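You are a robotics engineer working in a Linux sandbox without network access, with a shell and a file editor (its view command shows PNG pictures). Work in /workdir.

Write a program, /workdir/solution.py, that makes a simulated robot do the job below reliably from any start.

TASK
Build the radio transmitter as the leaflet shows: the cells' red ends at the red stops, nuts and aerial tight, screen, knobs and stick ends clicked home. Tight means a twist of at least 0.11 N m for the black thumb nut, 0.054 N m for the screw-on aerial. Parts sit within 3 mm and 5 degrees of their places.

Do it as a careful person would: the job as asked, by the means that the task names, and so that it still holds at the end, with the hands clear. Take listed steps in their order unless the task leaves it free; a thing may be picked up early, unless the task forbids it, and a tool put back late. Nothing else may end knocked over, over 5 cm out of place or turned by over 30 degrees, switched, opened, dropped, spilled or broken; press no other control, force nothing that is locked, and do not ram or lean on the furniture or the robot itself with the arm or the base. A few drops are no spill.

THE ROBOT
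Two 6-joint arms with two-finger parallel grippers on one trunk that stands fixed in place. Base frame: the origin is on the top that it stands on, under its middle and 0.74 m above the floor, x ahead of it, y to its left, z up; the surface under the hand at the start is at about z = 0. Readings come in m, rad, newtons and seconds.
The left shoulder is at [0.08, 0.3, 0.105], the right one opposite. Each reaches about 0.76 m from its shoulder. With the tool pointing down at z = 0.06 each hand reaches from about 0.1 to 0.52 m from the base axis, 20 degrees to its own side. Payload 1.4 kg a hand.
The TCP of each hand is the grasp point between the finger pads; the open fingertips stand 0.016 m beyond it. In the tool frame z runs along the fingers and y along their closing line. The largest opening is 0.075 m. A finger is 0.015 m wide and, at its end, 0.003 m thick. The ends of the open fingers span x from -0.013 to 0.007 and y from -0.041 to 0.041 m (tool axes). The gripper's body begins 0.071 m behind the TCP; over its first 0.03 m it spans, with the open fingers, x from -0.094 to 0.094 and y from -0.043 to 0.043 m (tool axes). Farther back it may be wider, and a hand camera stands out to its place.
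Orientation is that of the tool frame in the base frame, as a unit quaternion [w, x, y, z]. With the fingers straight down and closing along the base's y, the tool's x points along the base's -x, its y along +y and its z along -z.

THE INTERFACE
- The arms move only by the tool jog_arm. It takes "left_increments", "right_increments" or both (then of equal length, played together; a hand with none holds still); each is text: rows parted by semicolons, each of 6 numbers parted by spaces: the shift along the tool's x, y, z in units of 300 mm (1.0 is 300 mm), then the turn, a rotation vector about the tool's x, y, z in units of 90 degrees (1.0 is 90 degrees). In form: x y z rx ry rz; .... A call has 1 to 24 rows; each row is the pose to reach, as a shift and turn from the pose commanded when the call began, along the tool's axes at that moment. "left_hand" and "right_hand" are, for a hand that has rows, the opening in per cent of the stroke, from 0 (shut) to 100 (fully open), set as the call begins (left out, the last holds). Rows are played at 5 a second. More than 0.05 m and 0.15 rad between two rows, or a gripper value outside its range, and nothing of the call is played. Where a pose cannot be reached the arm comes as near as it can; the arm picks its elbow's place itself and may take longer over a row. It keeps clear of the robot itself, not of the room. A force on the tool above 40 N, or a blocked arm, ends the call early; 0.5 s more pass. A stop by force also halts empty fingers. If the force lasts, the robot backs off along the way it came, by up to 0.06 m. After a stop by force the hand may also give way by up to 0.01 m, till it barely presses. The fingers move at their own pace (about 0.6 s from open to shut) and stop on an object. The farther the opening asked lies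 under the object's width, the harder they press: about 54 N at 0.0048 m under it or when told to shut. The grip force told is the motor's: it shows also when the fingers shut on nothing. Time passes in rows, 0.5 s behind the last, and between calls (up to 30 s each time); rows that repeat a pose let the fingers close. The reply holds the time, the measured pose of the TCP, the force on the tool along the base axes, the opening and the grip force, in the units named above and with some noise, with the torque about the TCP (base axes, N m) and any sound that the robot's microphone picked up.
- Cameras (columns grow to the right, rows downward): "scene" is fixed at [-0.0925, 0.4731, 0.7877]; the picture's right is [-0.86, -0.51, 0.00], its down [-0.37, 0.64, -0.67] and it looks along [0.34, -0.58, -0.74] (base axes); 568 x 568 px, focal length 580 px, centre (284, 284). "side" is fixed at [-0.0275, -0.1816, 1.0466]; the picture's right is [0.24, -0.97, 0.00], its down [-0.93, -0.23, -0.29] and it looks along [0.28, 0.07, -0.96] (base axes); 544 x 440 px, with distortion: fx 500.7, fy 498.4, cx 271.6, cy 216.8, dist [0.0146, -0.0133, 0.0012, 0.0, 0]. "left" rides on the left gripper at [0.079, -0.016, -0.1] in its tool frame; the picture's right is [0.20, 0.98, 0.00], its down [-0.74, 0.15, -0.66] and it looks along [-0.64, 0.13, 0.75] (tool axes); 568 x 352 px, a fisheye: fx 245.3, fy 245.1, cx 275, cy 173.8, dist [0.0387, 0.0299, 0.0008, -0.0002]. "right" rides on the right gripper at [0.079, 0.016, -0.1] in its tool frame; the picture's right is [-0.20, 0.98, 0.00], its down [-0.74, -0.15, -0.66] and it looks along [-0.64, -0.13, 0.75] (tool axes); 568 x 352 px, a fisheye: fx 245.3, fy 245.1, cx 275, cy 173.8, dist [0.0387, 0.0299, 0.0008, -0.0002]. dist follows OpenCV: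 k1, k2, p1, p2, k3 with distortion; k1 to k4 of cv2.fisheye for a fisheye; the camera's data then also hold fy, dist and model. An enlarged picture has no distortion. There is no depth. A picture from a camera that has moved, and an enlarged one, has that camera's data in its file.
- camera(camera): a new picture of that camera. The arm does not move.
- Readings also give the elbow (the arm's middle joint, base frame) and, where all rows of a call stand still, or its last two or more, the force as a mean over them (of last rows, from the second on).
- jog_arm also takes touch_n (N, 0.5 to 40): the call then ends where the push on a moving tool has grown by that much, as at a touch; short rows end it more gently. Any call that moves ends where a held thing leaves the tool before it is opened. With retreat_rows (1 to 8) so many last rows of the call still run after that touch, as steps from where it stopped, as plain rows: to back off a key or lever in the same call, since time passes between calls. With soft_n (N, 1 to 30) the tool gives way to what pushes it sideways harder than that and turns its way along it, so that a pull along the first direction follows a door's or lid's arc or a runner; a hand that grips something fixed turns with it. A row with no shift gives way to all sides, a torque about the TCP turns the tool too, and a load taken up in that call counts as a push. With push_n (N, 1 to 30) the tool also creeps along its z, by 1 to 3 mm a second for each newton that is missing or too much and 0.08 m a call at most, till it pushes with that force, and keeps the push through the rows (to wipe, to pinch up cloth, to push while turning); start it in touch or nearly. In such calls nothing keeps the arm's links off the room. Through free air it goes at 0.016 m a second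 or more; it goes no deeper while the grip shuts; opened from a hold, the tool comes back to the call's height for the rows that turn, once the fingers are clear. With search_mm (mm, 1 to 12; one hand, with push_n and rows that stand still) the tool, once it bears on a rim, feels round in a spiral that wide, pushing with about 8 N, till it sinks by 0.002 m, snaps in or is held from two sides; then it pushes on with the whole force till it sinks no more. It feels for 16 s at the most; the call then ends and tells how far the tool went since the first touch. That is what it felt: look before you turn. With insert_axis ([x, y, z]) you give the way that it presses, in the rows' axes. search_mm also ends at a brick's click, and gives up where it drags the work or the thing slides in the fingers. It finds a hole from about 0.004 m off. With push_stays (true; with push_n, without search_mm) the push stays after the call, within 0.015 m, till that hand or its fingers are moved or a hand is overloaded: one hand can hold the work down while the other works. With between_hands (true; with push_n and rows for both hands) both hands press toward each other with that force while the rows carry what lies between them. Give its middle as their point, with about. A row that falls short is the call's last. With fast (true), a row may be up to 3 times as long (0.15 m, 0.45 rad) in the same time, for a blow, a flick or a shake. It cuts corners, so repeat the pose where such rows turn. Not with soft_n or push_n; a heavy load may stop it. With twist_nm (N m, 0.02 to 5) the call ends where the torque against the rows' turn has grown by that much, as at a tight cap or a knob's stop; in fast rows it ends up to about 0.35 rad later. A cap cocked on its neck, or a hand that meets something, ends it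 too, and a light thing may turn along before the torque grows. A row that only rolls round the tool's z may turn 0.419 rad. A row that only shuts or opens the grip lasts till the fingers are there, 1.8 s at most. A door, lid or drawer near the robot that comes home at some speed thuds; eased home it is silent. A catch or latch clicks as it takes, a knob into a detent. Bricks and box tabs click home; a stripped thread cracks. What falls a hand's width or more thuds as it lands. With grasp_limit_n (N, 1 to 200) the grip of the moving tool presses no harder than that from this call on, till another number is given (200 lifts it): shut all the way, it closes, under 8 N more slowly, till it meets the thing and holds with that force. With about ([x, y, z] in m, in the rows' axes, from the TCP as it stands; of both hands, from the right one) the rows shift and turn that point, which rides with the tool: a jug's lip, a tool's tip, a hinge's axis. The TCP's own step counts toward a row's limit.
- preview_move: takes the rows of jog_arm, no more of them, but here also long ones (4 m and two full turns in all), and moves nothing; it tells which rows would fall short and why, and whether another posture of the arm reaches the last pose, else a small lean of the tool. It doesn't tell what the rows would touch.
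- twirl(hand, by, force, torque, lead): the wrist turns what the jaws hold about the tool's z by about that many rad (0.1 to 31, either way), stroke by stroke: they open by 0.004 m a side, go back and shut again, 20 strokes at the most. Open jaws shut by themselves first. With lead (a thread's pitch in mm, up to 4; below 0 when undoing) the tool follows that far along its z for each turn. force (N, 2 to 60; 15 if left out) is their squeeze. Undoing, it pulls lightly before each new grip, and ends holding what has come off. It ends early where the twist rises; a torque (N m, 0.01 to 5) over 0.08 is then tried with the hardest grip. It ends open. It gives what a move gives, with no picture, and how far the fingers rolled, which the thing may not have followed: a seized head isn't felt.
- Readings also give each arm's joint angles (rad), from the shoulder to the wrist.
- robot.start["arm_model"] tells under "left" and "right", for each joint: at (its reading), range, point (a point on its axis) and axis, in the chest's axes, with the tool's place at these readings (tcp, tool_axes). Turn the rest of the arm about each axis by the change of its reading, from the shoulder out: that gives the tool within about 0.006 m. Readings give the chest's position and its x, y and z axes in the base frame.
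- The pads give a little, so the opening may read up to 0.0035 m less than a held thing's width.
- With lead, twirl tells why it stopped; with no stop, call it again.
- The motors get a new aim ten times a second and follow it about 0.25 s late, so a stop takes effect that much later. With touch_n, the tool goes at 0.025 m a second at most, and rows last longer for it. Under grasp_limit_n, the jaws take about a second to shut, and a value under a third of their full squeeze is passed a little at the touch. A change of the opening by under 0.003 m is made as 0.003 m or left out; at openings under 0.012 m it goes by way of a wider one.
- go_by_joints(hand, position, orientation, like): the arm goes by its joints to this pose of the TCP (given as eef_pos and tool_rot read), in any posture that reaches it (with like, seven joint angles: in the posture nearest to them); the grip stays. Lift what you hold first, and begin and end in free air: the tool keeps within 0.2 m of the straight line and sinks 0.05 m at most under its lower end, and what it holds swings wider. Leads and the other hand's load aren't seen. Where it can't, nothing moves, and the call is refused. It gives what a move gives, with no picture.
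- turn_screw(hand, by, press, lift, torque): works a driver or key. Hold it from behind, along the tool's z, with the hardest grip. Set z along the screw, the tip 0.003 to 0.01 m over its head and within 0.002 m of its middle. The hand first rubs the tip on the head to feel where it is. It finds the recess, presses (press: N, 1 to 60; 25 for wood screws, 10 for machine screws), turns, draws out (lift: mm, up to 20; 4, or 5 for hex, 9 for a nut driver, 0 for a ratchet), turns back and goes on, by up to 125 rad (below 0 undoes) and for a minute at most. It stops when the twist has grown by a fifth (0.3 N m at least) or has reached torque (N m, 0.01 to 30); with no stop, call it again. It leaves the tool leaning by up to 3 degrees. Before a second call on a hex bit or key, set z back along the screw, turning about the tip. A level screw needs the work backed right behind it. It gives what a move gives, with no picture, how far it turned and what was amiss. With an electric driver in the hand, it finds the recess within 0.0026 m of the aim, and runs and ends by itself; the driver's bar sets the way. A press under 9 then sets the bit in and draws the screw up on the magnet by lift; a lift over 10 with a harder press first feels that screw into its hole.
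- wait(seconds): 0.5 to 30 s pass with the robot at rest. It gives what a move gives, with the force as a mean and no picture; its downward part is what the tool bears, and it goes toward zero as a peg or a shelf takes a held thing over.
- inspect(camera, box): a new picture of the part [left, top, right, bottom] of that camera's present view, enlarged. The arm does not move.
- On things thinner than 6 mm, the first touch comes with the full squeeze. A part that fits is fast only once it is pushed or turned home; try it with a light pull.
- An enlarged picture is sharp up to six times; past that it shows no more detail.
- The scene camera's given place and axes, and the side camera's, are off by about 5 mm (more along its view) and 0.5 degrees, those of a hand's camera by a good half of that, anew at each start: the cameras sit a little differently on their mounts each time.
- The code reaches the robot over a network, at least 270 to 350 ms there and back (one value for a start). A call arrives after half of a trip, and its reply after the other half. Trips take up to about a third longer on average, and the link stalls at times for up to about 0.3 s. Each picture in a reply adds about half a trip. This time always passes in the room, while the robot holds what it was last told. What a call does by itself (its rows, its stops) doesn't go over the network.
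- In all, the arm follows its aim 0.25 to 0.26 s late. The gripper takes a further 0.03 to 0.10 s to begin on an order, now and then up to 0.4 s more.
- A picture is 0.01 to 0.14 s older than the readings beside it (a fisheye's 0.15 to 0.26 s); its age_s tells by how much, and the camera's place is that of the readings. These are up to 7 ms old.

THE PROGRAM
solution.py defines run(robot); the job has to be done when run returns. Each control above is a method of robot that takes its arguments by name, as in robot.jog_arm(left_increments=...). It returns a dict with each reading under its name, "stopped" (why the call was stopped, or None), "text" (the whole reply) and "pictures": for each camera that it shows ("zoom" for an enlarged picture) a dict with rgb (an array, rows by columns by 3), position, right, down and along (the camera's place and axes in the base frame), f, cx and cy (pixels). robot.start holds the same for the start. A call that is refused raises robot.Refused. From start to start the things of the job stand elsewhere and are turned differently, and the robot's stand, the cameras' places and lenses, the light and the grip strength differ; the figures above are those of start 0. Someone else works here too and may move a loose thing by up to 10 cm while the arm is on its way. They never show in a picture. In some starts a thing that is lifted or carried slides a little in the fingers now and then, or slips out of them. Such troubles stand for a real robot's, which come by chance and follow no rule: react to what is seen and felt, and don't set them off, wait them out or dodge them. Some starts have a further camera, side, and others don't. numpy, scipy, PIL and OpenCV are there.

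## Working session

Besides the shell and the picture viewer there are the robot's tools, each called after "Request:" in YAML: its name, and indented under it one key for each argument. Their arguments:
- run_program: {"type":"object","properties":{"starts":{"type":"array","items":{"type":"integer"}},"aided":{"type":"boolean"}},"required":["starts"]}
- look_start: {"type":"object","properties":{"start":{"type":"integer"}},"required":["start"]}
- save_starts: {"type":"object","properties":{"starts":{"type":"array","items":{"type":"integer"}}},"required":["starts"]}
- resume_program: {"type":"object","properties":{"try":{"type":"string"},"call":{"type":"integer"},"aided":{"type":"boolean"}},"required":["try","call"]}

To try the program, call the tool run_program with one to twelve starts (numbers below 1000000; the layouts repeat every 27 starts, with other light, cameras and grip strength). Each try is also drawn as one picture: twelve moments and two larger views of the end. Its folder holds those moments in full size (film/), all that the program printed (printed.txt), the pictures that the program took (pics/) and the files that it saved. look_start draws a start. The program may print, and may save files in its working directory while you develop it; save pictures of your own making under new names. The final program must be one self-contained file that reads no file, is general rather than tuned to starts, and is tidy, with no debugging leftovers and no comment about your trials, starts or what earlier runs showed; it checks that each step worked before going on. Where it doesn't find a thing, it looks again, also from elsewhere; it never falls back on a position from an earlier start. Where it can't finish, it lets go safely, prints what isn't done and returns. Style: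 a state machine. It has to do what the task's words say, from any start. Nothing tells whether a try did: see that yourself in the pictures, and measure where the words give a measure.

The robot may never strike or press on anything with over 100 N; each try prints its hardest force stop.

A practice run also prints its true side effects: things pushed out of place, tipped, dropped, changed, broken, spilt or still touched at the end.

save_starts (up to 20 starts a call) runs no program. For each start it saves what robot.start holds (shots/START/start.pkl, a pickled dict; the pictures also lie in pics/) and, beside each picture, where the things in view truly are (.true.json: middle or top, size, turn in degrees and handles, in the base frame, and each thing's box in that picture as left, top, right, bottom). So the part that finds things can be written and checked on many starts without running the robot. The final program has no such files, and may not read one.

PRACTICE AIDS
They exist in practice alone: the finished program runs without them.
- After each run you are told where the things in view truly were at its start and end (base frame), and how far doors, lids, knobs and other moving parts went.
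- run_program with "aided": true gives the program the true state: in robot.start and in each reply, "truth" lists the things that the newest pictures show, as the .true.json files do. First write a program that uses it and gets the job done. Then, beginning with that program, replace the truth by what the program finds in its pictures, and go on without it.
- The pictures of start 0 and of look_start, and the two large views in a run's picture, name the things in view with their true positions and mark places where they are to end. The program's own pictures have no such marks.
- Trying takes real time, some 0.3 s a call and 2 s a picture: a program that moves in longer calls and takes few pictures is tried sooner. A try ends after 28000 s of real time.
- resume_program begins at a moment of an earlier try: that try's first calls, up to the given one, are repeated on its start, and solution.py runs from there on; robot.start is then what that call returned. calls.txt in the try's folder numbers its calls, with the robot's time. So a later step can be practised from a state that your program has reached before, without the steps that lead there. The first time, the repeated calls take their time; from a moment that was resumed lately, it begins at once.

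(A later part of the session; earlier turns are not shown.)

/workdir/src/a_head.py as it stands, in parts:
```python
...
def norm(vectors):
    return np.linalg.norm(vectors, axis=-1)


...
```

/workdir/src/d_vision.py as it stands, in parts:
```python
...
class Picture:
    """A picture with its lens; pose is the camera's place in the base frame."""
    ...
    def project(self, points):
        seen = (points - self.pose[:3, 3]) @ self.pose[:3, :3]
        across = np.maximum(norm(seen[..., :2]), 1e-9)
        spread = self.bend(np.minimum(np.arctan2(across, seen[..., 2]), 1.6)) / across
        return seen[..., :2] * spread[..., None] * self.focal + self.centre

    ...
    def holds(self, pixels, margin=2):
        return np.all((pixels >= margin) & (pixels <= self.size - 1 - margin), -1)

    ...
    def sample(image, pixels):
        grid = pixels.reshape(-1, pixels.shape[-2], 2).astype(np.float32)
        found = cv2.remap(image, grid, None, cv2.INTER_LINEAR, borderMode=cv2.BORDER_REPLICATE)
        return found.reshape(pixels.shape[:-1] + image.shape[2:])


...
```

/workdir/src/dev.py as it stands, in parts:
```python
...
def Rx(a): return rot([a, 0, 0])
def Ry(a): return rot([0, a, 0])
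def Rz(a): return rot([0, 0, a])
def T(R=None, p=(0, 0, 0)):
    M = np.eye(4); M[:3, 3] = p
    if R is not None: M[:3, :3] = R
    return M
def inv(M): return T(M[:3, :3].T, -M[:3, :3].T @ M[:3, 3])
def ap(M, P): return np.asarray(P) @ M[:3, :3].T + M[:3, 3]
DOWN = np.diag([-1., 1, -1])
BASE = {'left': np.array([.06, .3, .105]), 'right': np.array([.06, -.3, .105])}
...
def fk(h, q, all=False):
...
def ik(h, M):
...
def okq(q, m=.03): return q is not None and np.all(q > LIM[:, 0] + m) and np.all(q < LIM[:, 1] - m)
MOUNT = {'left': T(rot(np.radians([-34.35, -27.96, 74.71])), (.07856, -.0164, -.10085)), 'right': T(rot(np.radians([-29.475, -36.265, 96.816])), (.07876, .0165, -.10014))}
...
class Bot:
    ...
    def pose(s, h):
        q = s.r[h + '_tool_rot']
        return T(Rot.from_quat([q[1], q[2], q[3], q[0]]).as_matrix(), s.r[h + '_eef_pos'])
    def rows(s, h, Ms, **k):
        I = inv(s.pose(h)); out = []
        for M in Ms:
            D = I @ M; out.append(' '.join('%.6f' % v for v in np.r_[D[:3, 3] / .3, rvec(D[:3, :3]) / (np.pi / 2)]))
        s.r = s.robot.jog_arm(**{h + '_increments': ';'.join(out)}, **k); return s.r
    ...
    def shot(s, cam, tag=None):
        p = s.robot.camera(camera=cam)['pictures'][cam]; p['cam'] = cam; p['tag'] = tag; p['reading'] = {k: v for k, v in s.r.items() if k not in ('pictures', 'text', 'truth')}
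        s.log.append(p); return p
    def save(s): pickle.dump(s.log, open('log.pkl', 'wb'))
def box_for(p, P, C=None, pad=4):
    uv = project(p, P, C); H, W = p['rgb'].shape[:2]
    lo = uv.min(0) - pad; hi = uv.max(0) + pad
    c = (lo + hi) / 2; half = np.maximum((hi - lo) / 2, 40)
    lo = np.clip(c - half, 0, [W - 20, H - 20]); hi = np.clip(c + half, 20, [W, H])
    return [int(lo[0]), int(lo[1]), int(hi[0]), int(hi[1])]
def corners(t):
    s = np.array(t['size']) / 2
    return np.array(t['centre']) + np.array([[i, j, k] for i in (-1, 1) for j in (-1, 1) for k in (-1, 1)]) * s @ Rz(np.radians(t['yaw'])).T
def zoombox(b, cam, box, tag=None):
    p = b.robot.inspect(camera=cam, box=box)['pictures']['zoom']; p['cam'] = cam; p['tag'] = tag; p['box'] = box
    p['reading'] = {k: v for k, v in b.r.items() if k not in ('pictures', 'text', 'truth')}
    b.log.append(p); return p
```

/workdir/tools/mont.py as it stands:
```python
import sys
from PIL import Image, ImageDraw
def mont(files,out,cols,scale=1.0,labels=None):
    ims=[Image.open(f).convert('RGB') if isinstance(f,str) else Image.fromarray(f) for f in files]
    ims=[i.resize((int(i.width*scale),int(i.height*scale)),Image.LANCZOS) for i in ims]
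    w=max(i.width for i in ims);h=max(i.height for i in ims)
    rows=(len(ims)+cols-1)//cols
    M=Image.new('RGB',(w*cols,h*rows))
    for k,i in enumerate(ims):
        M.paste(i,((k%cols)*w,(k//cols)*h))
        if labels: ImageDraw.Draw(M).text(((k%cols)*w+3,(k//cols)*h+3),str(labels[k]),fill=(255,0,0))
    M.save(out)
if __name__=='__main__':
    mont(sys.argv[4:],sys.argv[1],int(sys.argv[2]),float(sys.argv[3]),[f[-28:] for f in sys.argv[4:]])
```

View /workdir/view/a.png

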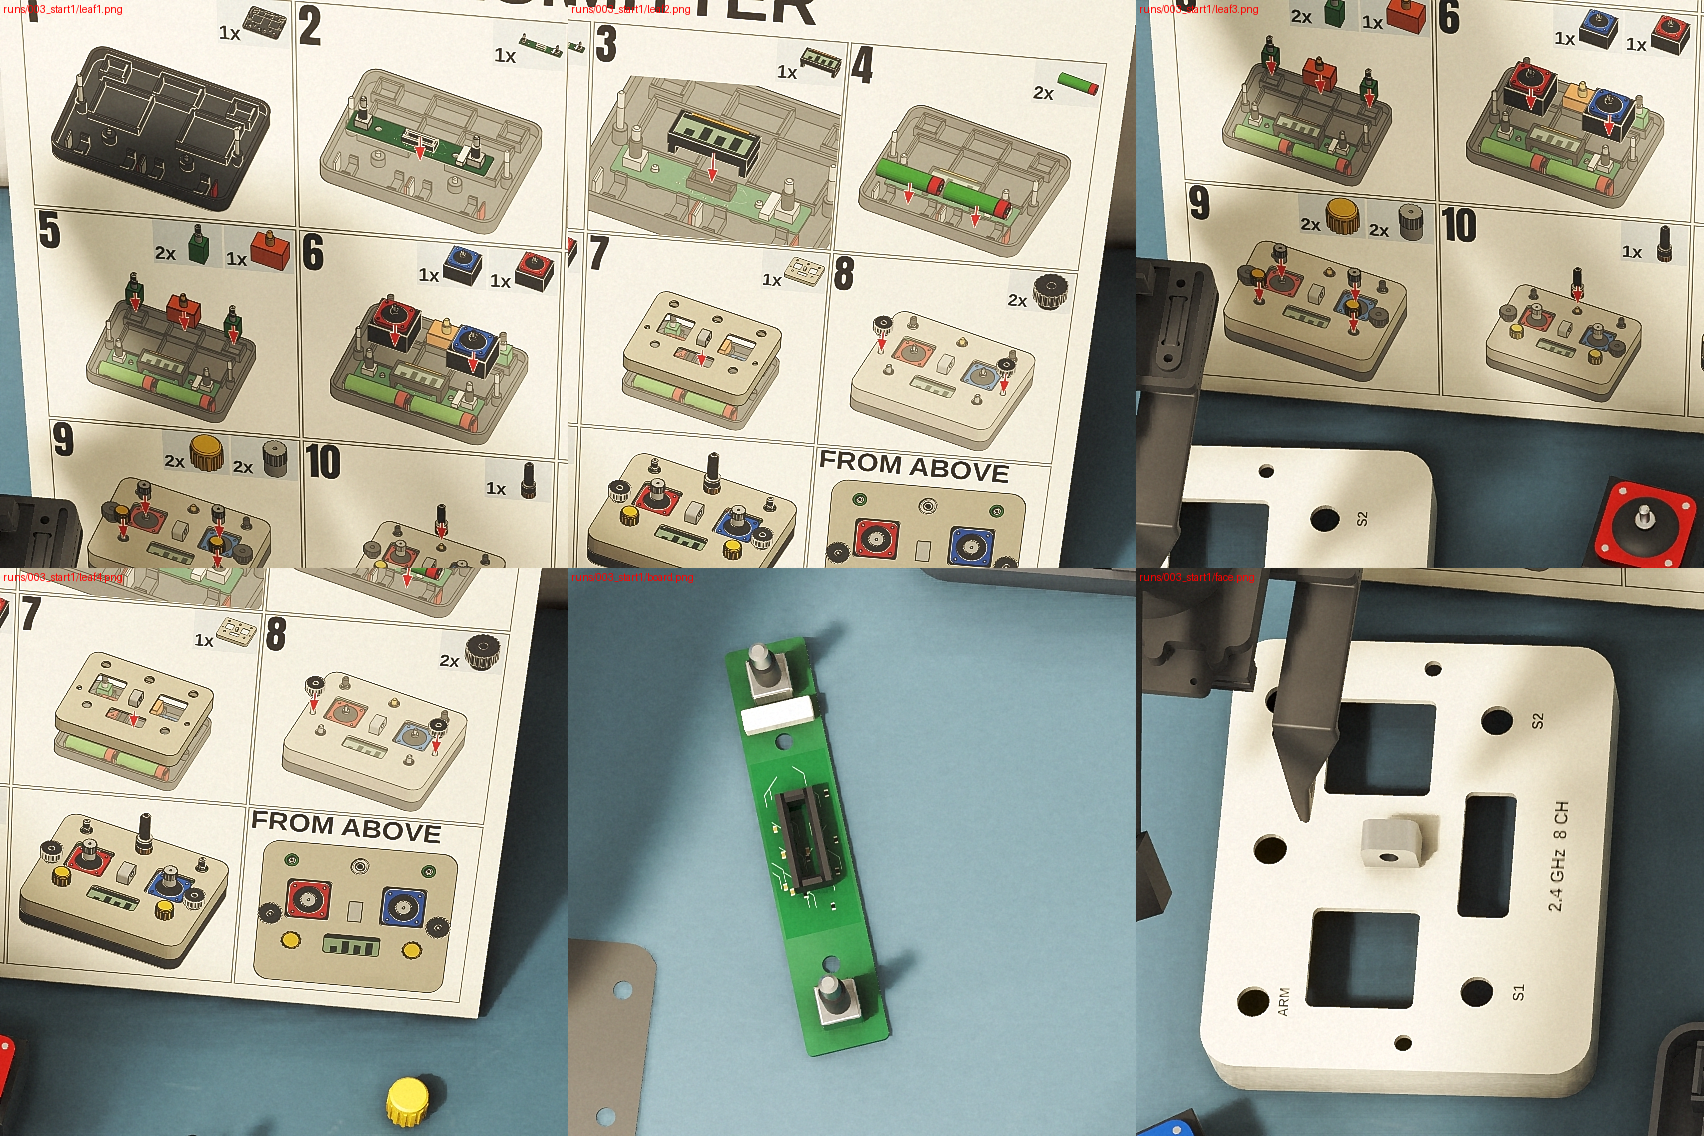

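View /workdir/view/b.png

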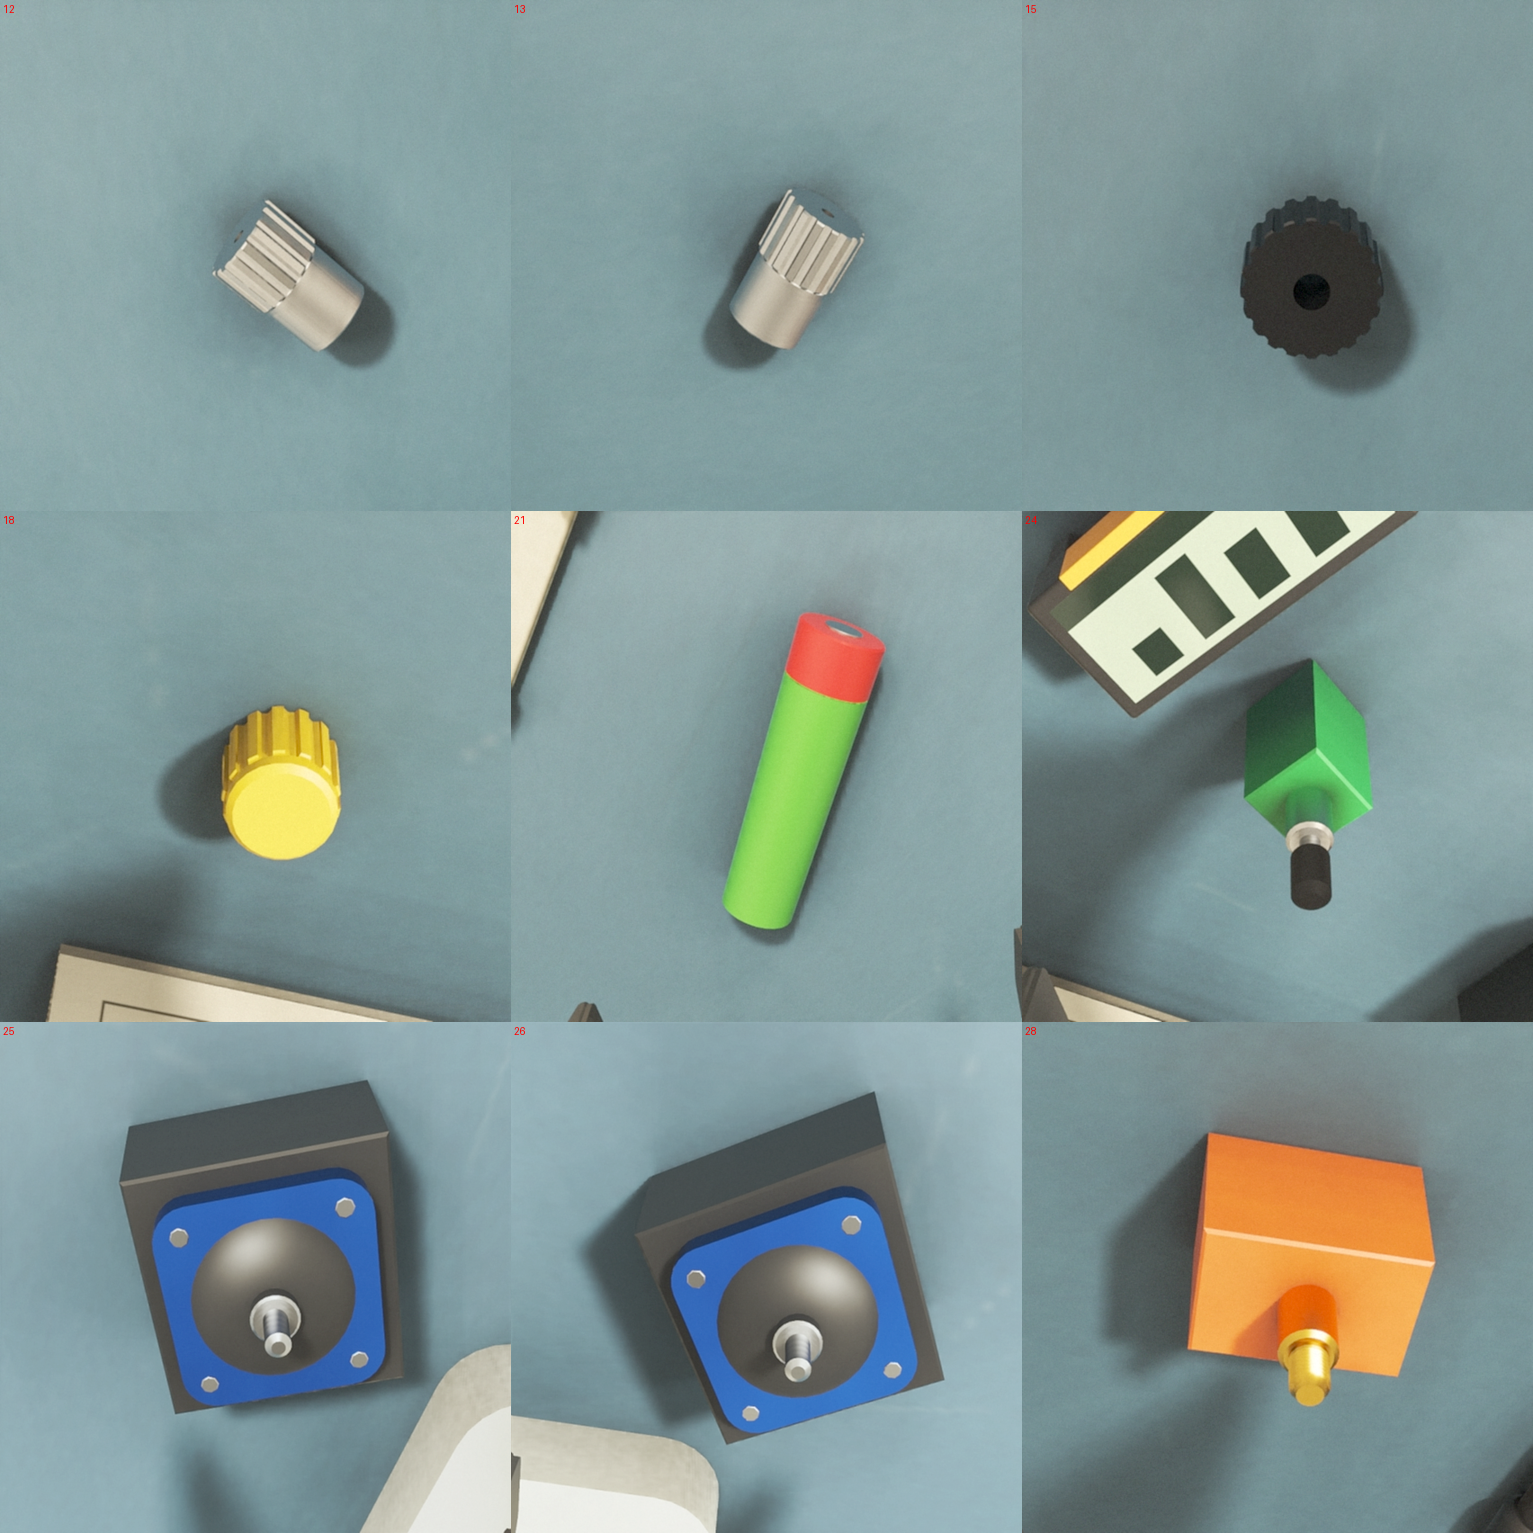

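```bash
cd /workdir; export OMP_NUM_THREADS=1 OPENBLAS_NUM_THREADS=1; cat > /tmp/v.py <<'E'
import sys; sys.path.insert(0,'/workdir/tools')
from lib import *
L=pickle.load(open('/workdir/runs/006_start1/log.pkl','rb'))
idx=[0,1,3,4,6,9]
mont([(255*(L[i]['rgb']/255.)**(1/1.6)).astype(np.uint8) for i in idx],'/workdir/view/b.png',3,1,idx)
E
python /tmp/v.py; python - <<'E'
import json
print(json.load(open('/workdir/shots/0/pics/000_scene.true.json')) if False else '')
import glob
f=sorted(glob.glob('/workdir/shots/0/**/*true.json',recursive=True));print(f)
d=json.load(open(f[-1]));print(str(d)[:1500])
E
```

```text
['/workdir/shots/0/pics/000_left.true.json', '/workdir/shots/0/pics/000_right.true.json', '/workdir/shots/0/pics/000_scene.true.json', '/workdir/shots/0/pics/000_side.true.json']
{'time_s': 0.0, 'things': [{'name': 'transmitter back shell', 'centre': [0.172, 0.077, 0.026], 'size': [0.17, 0.14, 0.052], 'yaw': -153.0, 'tilt': 0, 'foot_top_z': [0.0, 0.052], 'box': [136, 199, 214, 288]}, {'name': 'transmitter face shell', 'centre': [0.392, 0.077, 0.019], 'size': [0.17, 0.14, 0.038], 'yaw': 92.0, 'tilt': 0, 'foot_top_z': [0.0, 0.038], 'box': [159, 115, 246, 188]}, {'name': 'main board', 'centre': [0.469, 0.205, 0.019], 'size': [0.134, 0.026, 0.038], 'yaw': 176.0, 'tilt': 0, 'foot_top_z': [0.0, 0.038], 'box': [145, 82, 176, 137]}, {'name': 'radio module', 'centre': [0.347, -0.427, 0.023], 'size': [0.034, 0.022, 0.045], 'yaw': 154.0, 'tilt': 0, 'foot_top_z': [0.0, 0.045], 'box': [419, 213, 432, 232]}, {'name': 'red stick gimbal', 'centre': [0.364, -0.088, 0.025], 'size': [0.042, 0.042, 0.05], 'yaw': 10.0, 'tilt': 0, 'foot_top_z': [0.0, 0.05], 'box': [261, 166, 281, 190]}, {'name': 'toggle unit', 'centre': [0.17, -0.354, 0.026], 'size': [0.016, 0.016, 0.052], 'yaw': 164.0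, 'tilt': 0, 'foot_top_z': [0.0, 0.052], 'box': [373, 288, 380, 298]}, {'name': 'green round cell', 'centre': [0.152, -0.281, 0.009], 'size': [0.065, 0.018, 0.018], 'yaw': 106.0, 'tilt': 0, 'foot_top_z': [0.0, 0.018], 'box': [321, 288, 340, 297]}, {'name': 'blue stick gimbal', 'centre': [0.249, 0.284, 0.025], 'size': [0.042, 0.042, 0.05], 'yaw': -97.0, 'tilt': 0, 'foot_top_z': [0.0, 0.05], 'box': [79, 173, 110, 200]}, {'name': 'toggle unit', 'centre': [0.464, -0.289, 0.026], 'size': [0.016, 0
```

View /workdir/view/b.png

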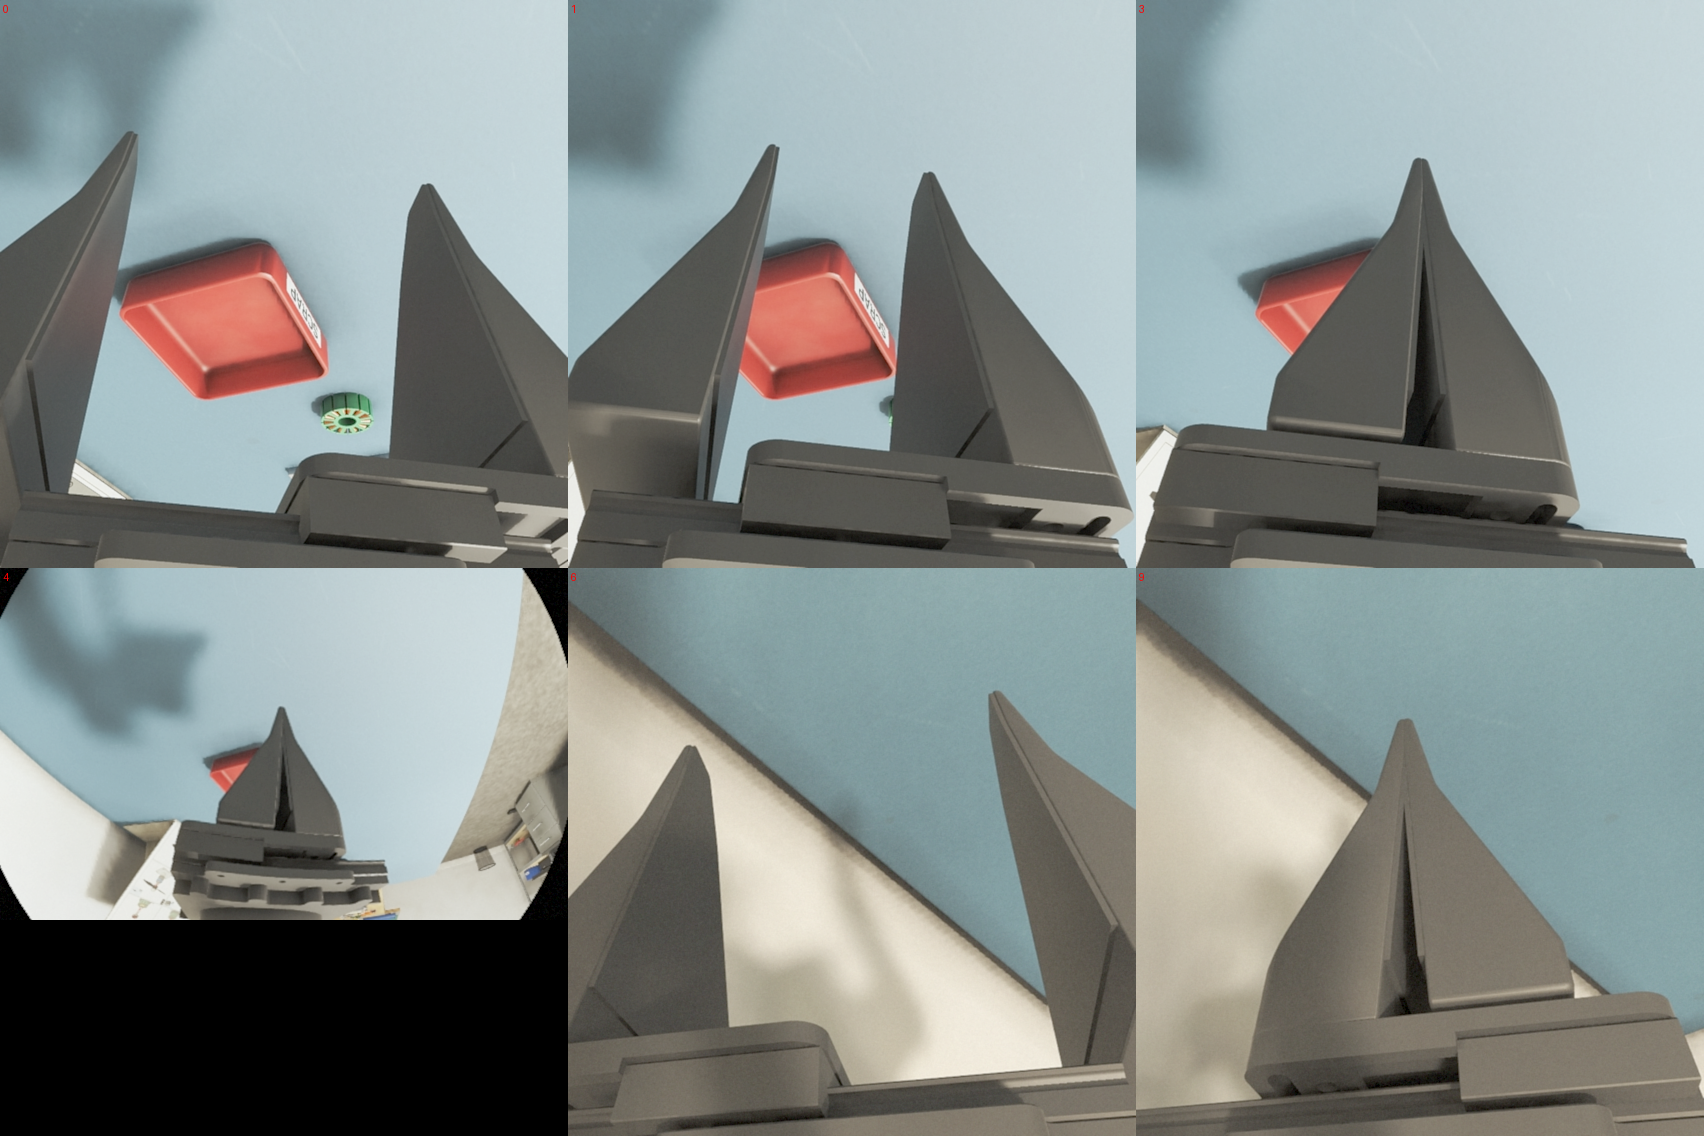

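```bash
cd /workdir; export OMP_NUM_THREADS=1 OPENBLAS_NUM_THREADS=1; cat > /tmp/v.py <<'E'
import sys; sys.path.insert(0,'/workdir/tools')
from lib import *
ims=[];labs=[]
for s in range(27):
    st=pickle.load(open(f'/workdir/shots/{s}/start.pkl','rb'))
    P=st['pictures']
    Y,X=np.meshgrid(np.arange(.85,-1.0,-.005),np.arange(.85,-.2,-.005))
    G=np.stack([X,Y,0*X],-1)
    im=np.zeros(X.shape+(3,),np.uint8)
    for c in ('scene','side'):
        if c in P:
            p=Picture(P[c]);px=p.project(G);ok=p.holds(px)
            v=p.sample(p.rgb,px);blue=v[...,2].astype(int)>v[...,0].astype(int)+12
            m=ok&((im.sum(2)==0)|blue);im[m]=v[m]
    for x in (.4,.5,.6): im[int((.85-x)/.005),::3]=(255,0,0)
    for y in (-.6,-.3,0,.3,.6): im[::3,int((.85-y)/.005)]=(255,0,0)
    ims.append(im);labs.append(s)
mont(ims,'/workdir/view/b.png',5,1,labs)
E
python /tmp/v.py
```

```text
(no output)
```

View /workdir/view/b.png

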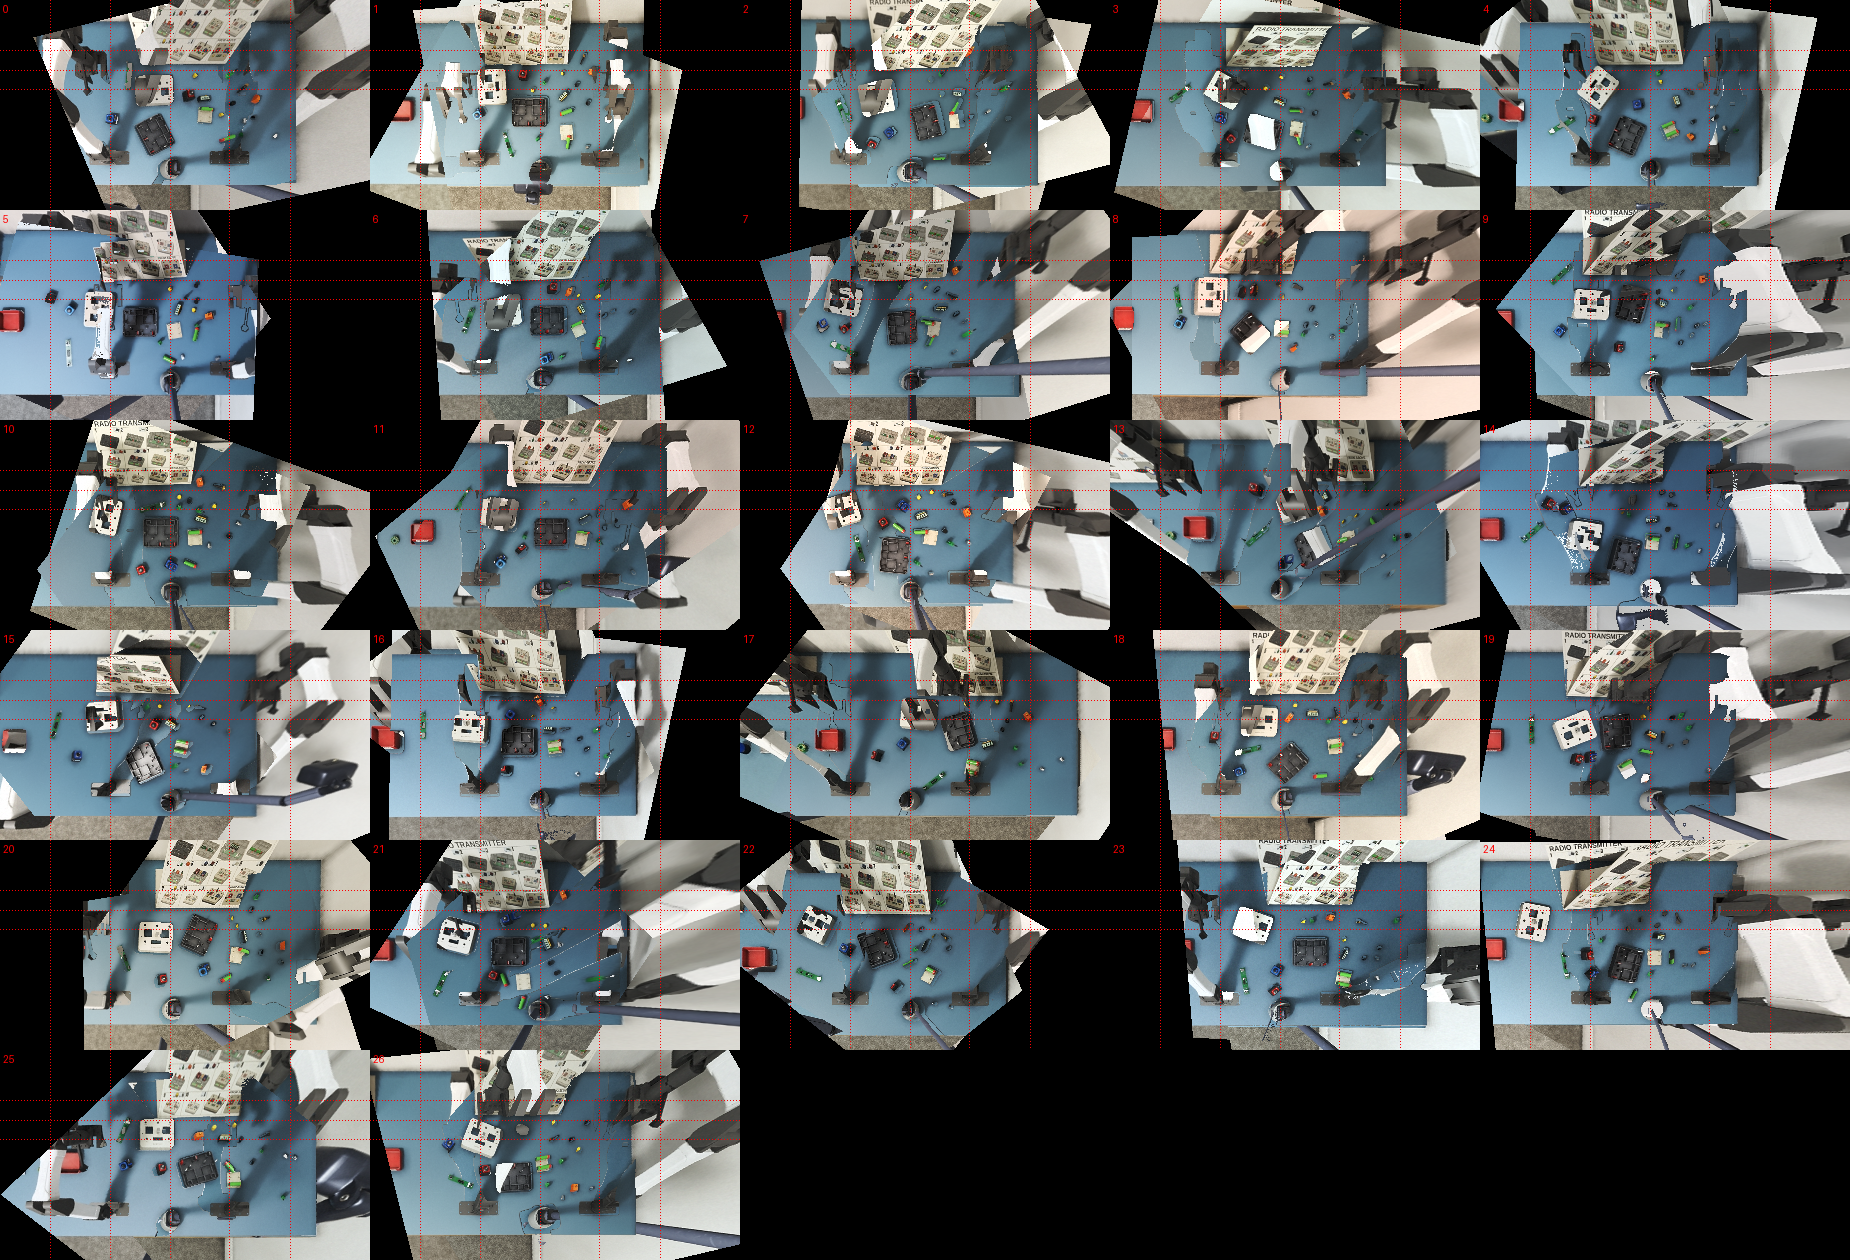

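```bash
cd /workdir; export OMP_NUM_THREADS=1 OPENBLAS_NUM_THREADS=1; cat > /tmp/v.py <<'E'
import sys; sys.path.insert(0,'/workdir/tools'); sys.path.insert(0,'/workdir/src')
from lib import *
import dev
h='right'
for pitch in (140,160,180,200,215):
  for roll,q4 in ((0,0),(90,0),(90,30),(90,-30),(110,30),(110,-30)):
    best=None
    for q1 in np.arange(-40,60,3):
      for q2 in np.arange(20,170,3):
        q=np.radians([0,q1,q2,pitch-q1-q2,q4,roll])
        if not dev.okq(q,.08): continue
        M=dev.fk(h,q);C=M@dev.MOUNT[h]
        if M[0,3]>.36 or M[0,3]<.2 or M[2,3]<.11: continue
        if best is None or C[2,3]>best[0]+.002: best=(C[2,3],np.degrees(q),M[:3,3],C[:3,3],C[:3,2],-C[:3,1])
    if best: print(pitch,roll,q4,*[np.round(b,2) for b in best[1:]])
E
python /tmp/v.py
```

```text
140 0 0 [ 0. -7. 65. 82.  0.  0.] [ 0.34 -0.3   0.34] [ 0.22 -0.28  0.36] [ 0.98 -0.13 -0.16] [-0.14  0.15 -0.98]
140 90 0 [  0. -13.  71.  82.   0.  90.] [ 0.35 -0.26  0.36] [ 0.3  -0.18  0.45] [ 0.38 -0.64 -0.66] [ 0.54  0.74 -0.4 ]
140 90 30 [  0. -13.  71.  82.  30.  90.] [ 0.35 -0.35  0.36] [ 0.33 -0.23  0.41] [ 0.11 -0.93 -0.34] [ 0.72  0.31 -0.62]
140 90 -30 [  0.  -7.  65.  82. -30.  90.] [ 0.35 -0.18  0.4 ] [ 0.28 -0.16  0.5 ] [ 0.52 -0.18 -0.83] [ 0.25  0.97 -0.05]
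140 110 30 [  0. -16.  74.  82.  30. 110.] [ 0.35 -0.35  0.37] [ 0.35 -0.24  0.43] [-0.02 -0.86 -0.51] [ 0.88  0.23 -0.43]
140 110 -30 [  0. -10.  68.  82. -30. 110.] [ 0.35 -0.18  0.4 ] [ 0.3  -0.17  0.52] [ 0.33 -0.11 -0.94] [0.46 0.88 0.06]
160 0 0 [ 0. -7. 86. 81.  0.  0.] [ 0.32 -0.3   0.23] [ 0.21 -0.28  0.3 ] [ 0.86 -0.13 -0.49] [-0.47  0.15 -0.87]
160 90 0 [ 0. -7. 86. 81.  0. 90.] [ 0.36 -0.26  0.25] [ 0.34 -0.18  0.35] [ 0.13 -0.64 -0.75] [ 0.37  0.74 -0.56]
160 90 30 [ 0. -7. 86. 81. 30. 90.] [ 0.36 -0.35  0.25] [ 0.36 -0.23  0.3 ] [-0.01 -0.93 -0.36] [ 0.46  0.31 -0.83]
160 90 -30 [  0.  -7.  86.  81. -30.  90.] [ 0.34 -0.18  0.29] [ 0.32 -0.16  0.41] [ 0.21 -0.18 -0.96] [ 0.21  0.97 -0.14]
160 110 30 [  0. -10.  89.  81.  30. 110.] [ 0.36 -0.35  0.25] [ 0.38 -0.24  0.32] [-0.2  -0.86 -0.47] [ 0.68  0.23 -0.7 ]
160 110 -30 [  0.  -7.  86.  81. -30. 110.] [ 0.36 -0.18  0.29] [ 0.36 -0.17  0.42] [-0.01 -0.11 -0.99] [ 0.46  0.88 -0.1 ]
180 0 0 [  0.  -7. 104.  83.   0.   0.] [ 0.25 -0.3   0.16] [ 0.18 -0.28  0.26] [ 0.64 -0.13 -0.75] [-0.74  0.15 -0.66]
180 90 0 [  0.  -7. 104.  83.   0.  90.] [ 0.3  -0.26  0.16] [ 0.31 -0.18  0.26] [-0.13 -0.64 -0.75] [ 0.15  0.74 -0.66]
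180 90 30 [  0.  -7. 104.  83.  30.  90.] [ 0.3  -0.35  0.16] [ 0.31 -0.23  0.2 ] [-0.13 -0.93 -0.33] [ 0.15  0.31 -0.94]
180 90 -30 [  0.  -7. 104.  83. -30.  90.] [ 0.3  -0.18  0.2 ] [ 0.31 -0.16  0.33] [-0.13 -0.18 -0.97] [ 0.15  0.97 -0.2 ]
180 110 30 [  0.  -7. 104.  83.  30. 110.] [ 0.31 -0.35  0.16] [ 0.36 -0.24  0.21] [-0.35 -0.86 -0.37] [ 0.4   0.23 -0.89]
180 110 -30 [  0.  -7. 104.  83. -30. 110.] [ 0.31 -0.18  0.2 ] [ 0.36 -0.17  0.32] [-0.35 -0.11 -0.93] [ 0.4   0.88 -0.25]
200 90 -30 [  0.  -7. 125.  82. -30.  90.] [ 0.23 -0.18  0.12] [ 0.28 -0.16  0.23] [-0.46 -0.18 -0.87] [ 0.08  0.97 -0.24]
200 110 -30 [  0.  -7. 125.  82. -30. 110.] [ 0.24 -0.18  0.11] [ 0.32 -0.17  0.21] [-0.64 -0.11 -0.76] [ 0.29  0.88 -0.37]
```

```bash
cd /workdir; cat >> src/dev.py <<'E'
HAND = np.array([[x, y, z] for x, ys, z in ((0, .04, .016), (-.094, .045, -.071), (.094, .045, -.071), (.1, .04, -.12), (-.094, .045, -.12), (-.09, .04, -.2)) for y in (-ys, ys)])
def safe(M, ymin, z=.066):
    P = ap(M, HAND)
    return P[:, 2].min() > z and P[:, 1].min() > ymin and np.all(P[:, 0] < .465 + .25 * P[:, 2]) and np.hypot(P[:, 0], P[:, 1]).min() > .08
def route(b, h, M, ymin):
    q0 = ik(h, b.pose(h)); q1 = ik(h, M)
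    if not okq(q1, .05): return None
    for via in (None, 'up', 'home'):
        Q = [q0, q1]
        if via == 'up':
            Q = [q0, q0 + [0, -.25, 0, 0, 0, 0], q1 + [0, -.25, 0, 0, 0, 0], q1]
        if via == 'home':
            Q = [q0, np.array([q0[0], -.1, 1.7, 1.3, 0, q0[5]]), np.array([q1[0], -.1, 1.7, 1.3, 0, q1[5]]), q1]
        path = []
        for a, c in zip(Q, Q[1:]):
            k = int(np.ceil(max(np.abs(c - a).sum() / .14, 1)))
            path += [fk(h, a + (c - a) * (i + 1) / k) for i in range(k)]
        if all(safe(m, ymin) or (i < 8 and safe(m, ymin - .02, .05) or (i < 8 and m[0, 3] < b.pose(h)[0, 3] and m[2, 3] > .1)) for i, m in enumerate(path)): return path
def go(b, h, M, ymin, **k):
    path = route(b, h, M, ymin)
    if path is None: return False
    path += [path[-1]] * 2
    for i in range(0, len(path), 24):
        r = b.rows(h, path[i:i + 24], **k)
        if r['stopped']: print('stopped', r['stopped']); return False
    return True
def campose_down(h, x, y, z, up):
    d = -np.array([0, up, 0.]); a = np.array([0, 0, -1.])
    return T(np.array([np.cross(d, a), d, a]).T, (x, y, z)) @ inv(MOUNT[h])
E
cat > solution.py <<'E'
import sys; sys.path.insert(0, '/workdir/src')
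from dev import *
def run(robot):
    b = Bot(robot); tr = robot.start['truth']; P0 = robot.start['pictures']
    rng = np.random.default_rng(int(abs(tr[0]['centre'][1]) * 1000) % 97)
    ymin = min(-.41, min(t['centre'][1] for t in tr) - .03, robot.start['right_eef_pos'][1] - .06)
    for c, p in P0.items(): p['cam'] = c; p['tag'] = 'start'; p['truth'] = tr; b.log.append(p)
    names = set(); T0 = time.time()
    for h, s in (('right', -1), ('left', 1)):
        for y, up in ((.30, 1), (.15, -1), (.45, 1)):
            M = campose_down(h, .29, s * y, .40, s * up)
            if not go(b, h, M, ymin): print('no survey', h, y); continue
            p = b.shot(h, 'survey')
            for u in (110, 220, 330): zoombox(b, h, [u - 25, 10, u + 155, 190], 'tile')
        go(b, h, fk(h, [s * .15, -.1, 1.7, 1.3, 0, 0]), ymin)
    b.save()
    if len(tr) and (int(abs(tr[0]['centre'][1]) * 1000) in GRIP):
        for h, o, s in (('left', 'right', 1), ('right', 'left', -1)):
            for roll, pitch in ((0, 0), (1.57, 0), (-1.57, 0), (0, .9)):
                M = T(Rz(-s * .9) @ Ry(-pitch) @ DOWN @ Rz(roll), (.27, s * .09, .14))
                if not go(b, h, M, ymin): print('no pose', h, roll); continue
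                az = s * 1.2; a = np.array([np.cos(az), np.sin(az), -.25]); a /= np.linalg.norm(a)
                r = np.cross([0, 0, 1.], a); r /= np.linalg.norm(r)
                V = T(np.array([r, np.cross(a, r), a]).T, np.array([.27, s * .09, .17]) - .3 * a) @ inv(MOUNT[o])
                if not go(b, o, V, ymin): print('no view', o, ik(o, V)); continue
                for op in (30, 100):
                    b.rows(h, [b.pose(h)] * 4, **{h + '_hand': op})
                    zoombox(b, o, box_for(P0[o], ap(b.pose(h), HAND[:8]), b.pose(o) @ MOUNT[o]), 'gripper')
                zoombox(b, o, box_for(P0[o], ap(b.pose(h), HAND[:2]), b.pose(o) @ MOUNT[o], 8), 'gripper')
            for hh, ss in (('left', 1), ('right', -1)): go(b, hh, fk(hh, [ss * .15, -.1, 1.7, 1.3, 0, 0]), ymin)
    for h, s in (('right', -1), ('left', 1)):
        for t in tr:
            c = np.array(t['centre']); n = 0
            if np.linalg.norm((c - BASE[h])[:2]) > .5 or (c[1] * s < -.08): continue
            for k in range(300):
                az = np.arctan2(*(c - BASE[h])[1::-1])
                R = Rz(az + rng.uniform(-2, 2)) @ DOWN @ Ry(rng.uniform(*((-.6, -.2), (-.15, .15), (.2, .6))[n % 3])) @ Rx(rng.normal(0, .1))
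                d = rng.uniform(.14, .19) + max(t['size']) * .4; C = T(R) @ MOUNT[h]
                M = T(R, c - d * (C[:3, 2] - rng.uniform(.15, .45) * C[:3, 1]) - C[:3, 3])
                if not safe(M, ymin) or ap(M, HAND)[:, 1].max() * (-s) > .14 or (ap(M, HAND)[:, 1] * -s).max() > .14 or not okq(ik(h, M), .05): continue
                try:
                    if not go(b, h, M, ymin): continue
                    r = robot.inspect(camera=h, box=box_for(P0[h], corners(t), b.pose(h) @ MOUNT[h], 16))
                except robot.Refused as e: print(str(e)[:80]); break
                p = r['pictures']['zoom']; p['cam'] = h; p['tag'] = t; p['truth'] = r['truth']; names |= {x['name'] for x in r['truth']}
                p['reading'] = {k: v for k, v in b.r.items() if k not in ('pictures', 'text', 'truth')}; b.log.append(p)
                n += 1
                if n == 3: break
        go(b, h, fk(h, [s * .15, -.1, 1.7, 1.3, 0, 0]), ymin)
    b.save(); print(len(names), [n for n in names if 'aer' in n], len(b.log), time.time() - T0)
GRIP = (77,)
E
python - <<'E'
import sys; sys.path.insert(0,'/workdir/src')
from dev import *
for h,s in(('right',-1),('left',1)):
  for y, up in ((.30, 1), (.15, -1), (.45, 1)):
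    M=campose_down(h,.29,s*y,.40,s*up);q=ik(h,M);print(h,y,q,okq(q),safe(M,-.41),M[:3,3])
for h, o, s in (('left', 'right', 1), ('right', 'left', -1)):
    for roll, pitch in ((0, 0), (1.57, 0), (-1.57, 0), (0, .9)):
        M = T(Rz(-s * .9) @ Ry(-pitch) @ DOWN @ Rz(roll), (.27, s * .09, .14))
        az = s * 1.2; a = np.array([np.cos(az), np.sin(az), -.25]); a /= np.linalg.norm(a)
        r = np.cross([0, 0, 1.], a); r /= np.linalg.norm(r)
        V = T(np.array([r, np.cross(a, r), a]).T, np.array([.27, s * .09, .17]) - .3 * a) @ inv(MOUNT[o])
        print(ik(h,M),okq(ik(h,M)),safe(M,-.41),ik(o,V),okq(ik(o,V)),V[:3,3],safe(V,-.41))
E
```

```text
right 0.3 [ 0.5534  0.107   1.4284  2.0358  0.5924 -1.0887] False True [ 0.2901 -0.3051  0.2716]
right 0.15 [ 0.0557 -0.0963  1.6054  1.5833 -0.715   1.4406] False True [ 0.2899 -0.1449  0.2716]
right 0.45 [-0.0601 -0.1609  1.661   1.59    0.7148 -1.8543] False False [ 0.2901 -0.4551  0.2716]
left 0.3 [-0.5514  0.1047  1.4324  2.0325 -0.5935  1.0908] False True [0.2901 0.3057 0.2712]
left 0.15 [-0.0583 -0.0968  1.6076  1.5801  0.7148 -1.4439] False True [0.2899 0.1443 0.2712]
left 0.45 [ 0.0629 -0.1622  1.6638  1.5855 -0.7146  1.8582] False True [0.2901 0.4557 0.2712]
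[-0.8002  0.2658  1.4632  1.4127 -0.      0.0998] True True [ 0.9877 -0.3316  1.8435  1.031  -0.1214 -0.3794] True [ 0.2093 -0.0664  0.2067] True
[-0.934   0.0884  1.6733  1.3799 -0.      1.536 ] True True [ 0.9877 -0.3316  1.8435  1.031  -0.1214 -0.3794] True [ 0.2093 -0.0664  0.2067] True
[-0.6417  0.1265  1.6308  1.3842 -0.     -1.3117] True True [ 0.9877 -0.3316  1.8435  1.031  -0.1214 -0.3794] True [ 0.2093 -0.0664  0.2067] True
[-0.725  -0.5355  2.377   0.4076  0.1368  0.1095] True True [ 0.9877 -0.3316  1.8435  1.031  -0.1214 -0.3794] True [ 0.2093 -0.0664  0.2067] True
[ 0.8002  0.2658  1.4632  1.4127 -0.     -0.0998] True True [-0.9882 -0.3317  1.8465  1.0279  0.1207  0.3787] True [0.2094 0.0662 0.206 ] True
[ 0.6417  0.1265  1.6308  1.3842 -0.      1.3117] True True [-0.9882 -0.3317  1.8465  1.0279  0.1207  0.3787] True [0.2094 0.0662 0.206 ] True
[ 0.934   0.0884  1.6733  1.3799 -0.     -1.536 ] True True [-0.9882 -0.3317  1.8465  1.0279  0.1207  0.3787] True [0.2094 0.0662 0.206 ] True
[ 0.725  -0.5355  2.377   0.4076 -0.1368 -0.1095] True True [-0.9882 -0.3317  1.8465  1.0279  0.1207  0.3787] True [0.2094 0.0662 0.206 ] True
```

```bash
cd /workdir; python - <<'E'
s=open('solution.py').read()
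s=s.replace("""        for y, up in ((.30, 1), (.15, -1), (.45, 1)):
            M = campose_down(h, .29, s * y, .40, s * up)
""","""        for y, up in ((-.55, 1), (-.1, -1), (.2, 1)):
            M = fk(h, [s * y, -.15, 1.45, 1.42, -s * up * .55, s * up * 1.7])
""")
s=s.replace("V = T(np.array([r, np.cross(a, r), a]).T, np.array([.27, s * .09, .17]) - .3 * a)","V = T(np.array([r, np.cross(a, r), a]).T @ Rx(-.35), np.array([.27, s * .09, .17]) - .3 * a)")
open('solution.py','w').write(s)
import sys; sys.path.insert(0,'/workdir/src')
from dev import *
for h,s in(('right',-1),('left',1)):
  for y, up in ((-.55, 1), (-.1, -1), (.2, 1)):
    M=fk(h, [s * y, -.15, 1.45, 1.42, -s * up * .55, s * up * 1.7]);C=M@MOUNT[h];print(h,safe(M,-.41),M[:3,3],C[:3,3],C[:3,2],-C[:3,1],ap(M,HAND)[:,1].min())
for h, o, s in (('left', 'right', 1), ('right', 'left', -1)):
        az = s * 1.2; a = np.array([np.cos(az), np.sin(az), -.25]); a /= np.linalg.norm(a)
        r = np.cross([0, 0, 1.], a); r /= np.linalg.norm(r)
        V = T(np.array([r, np.cross(a, r), a]).T@Rx(-.35), np.array([.27, s * .09, .17]) - .3 * a) @ inv(MOUNT[o])
        print(okq(ik(o,V)),V[:3,3],safe(V,-.41),(V@MOUNT[o])[:3,2])
E
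```

```text
right True [ 0.3677 -0.257   0.3156] [ 0.3268 -0.3009  0.4292] [ 0.2967  0.3743 -0.8786] [ 0.5289 -0.8304 -0.1752] -0.3368777284070653
right True [ 0.3309 -0.148   0.3156] [ 0.3028 -0.1383  0.4405] [ 0.2117 -0.1141 -0.9707] [ 0.2053  0.9762 -0.0699] -0.3345072463307752
right False [ 0.3144 -0.4783  0.3156] [ 0.2546 -0.4825  0.4292] [ 0.4722  0.0716 -0.8786] [-0.1791 -0.9681 -0.1752] -0.516587031058718
left True [0.3677 0.257  0.3156] [0.3264 0.3005 0.4297] [ 0.2963 -0.374  -0.8788] [ 0.5288  0.8305 -0.1752] 0.11182420547359251
left True [0.3309 0.148  0.3156] [0.3026 0.1389 0.4409] [ 0.2122  0.1141 -0.9705] [ 0.2053 -0.9762 -0.0699] 0.1085035524058598
left True [0.3144 0.4783 0.3156] [0.2546 0.482  0.4297] [ 0.4717 -0.0717 -0.8788] [-0.1792  0.9681 -0.1752] 0.2859688336701667
True [ 0.2111 -0.0618  0.2512] True [0.3604 0.9269 0.1048]
True [0.2113 0.0614 0.2506] True [ 0.3604 -0.9269  0.1048]
```

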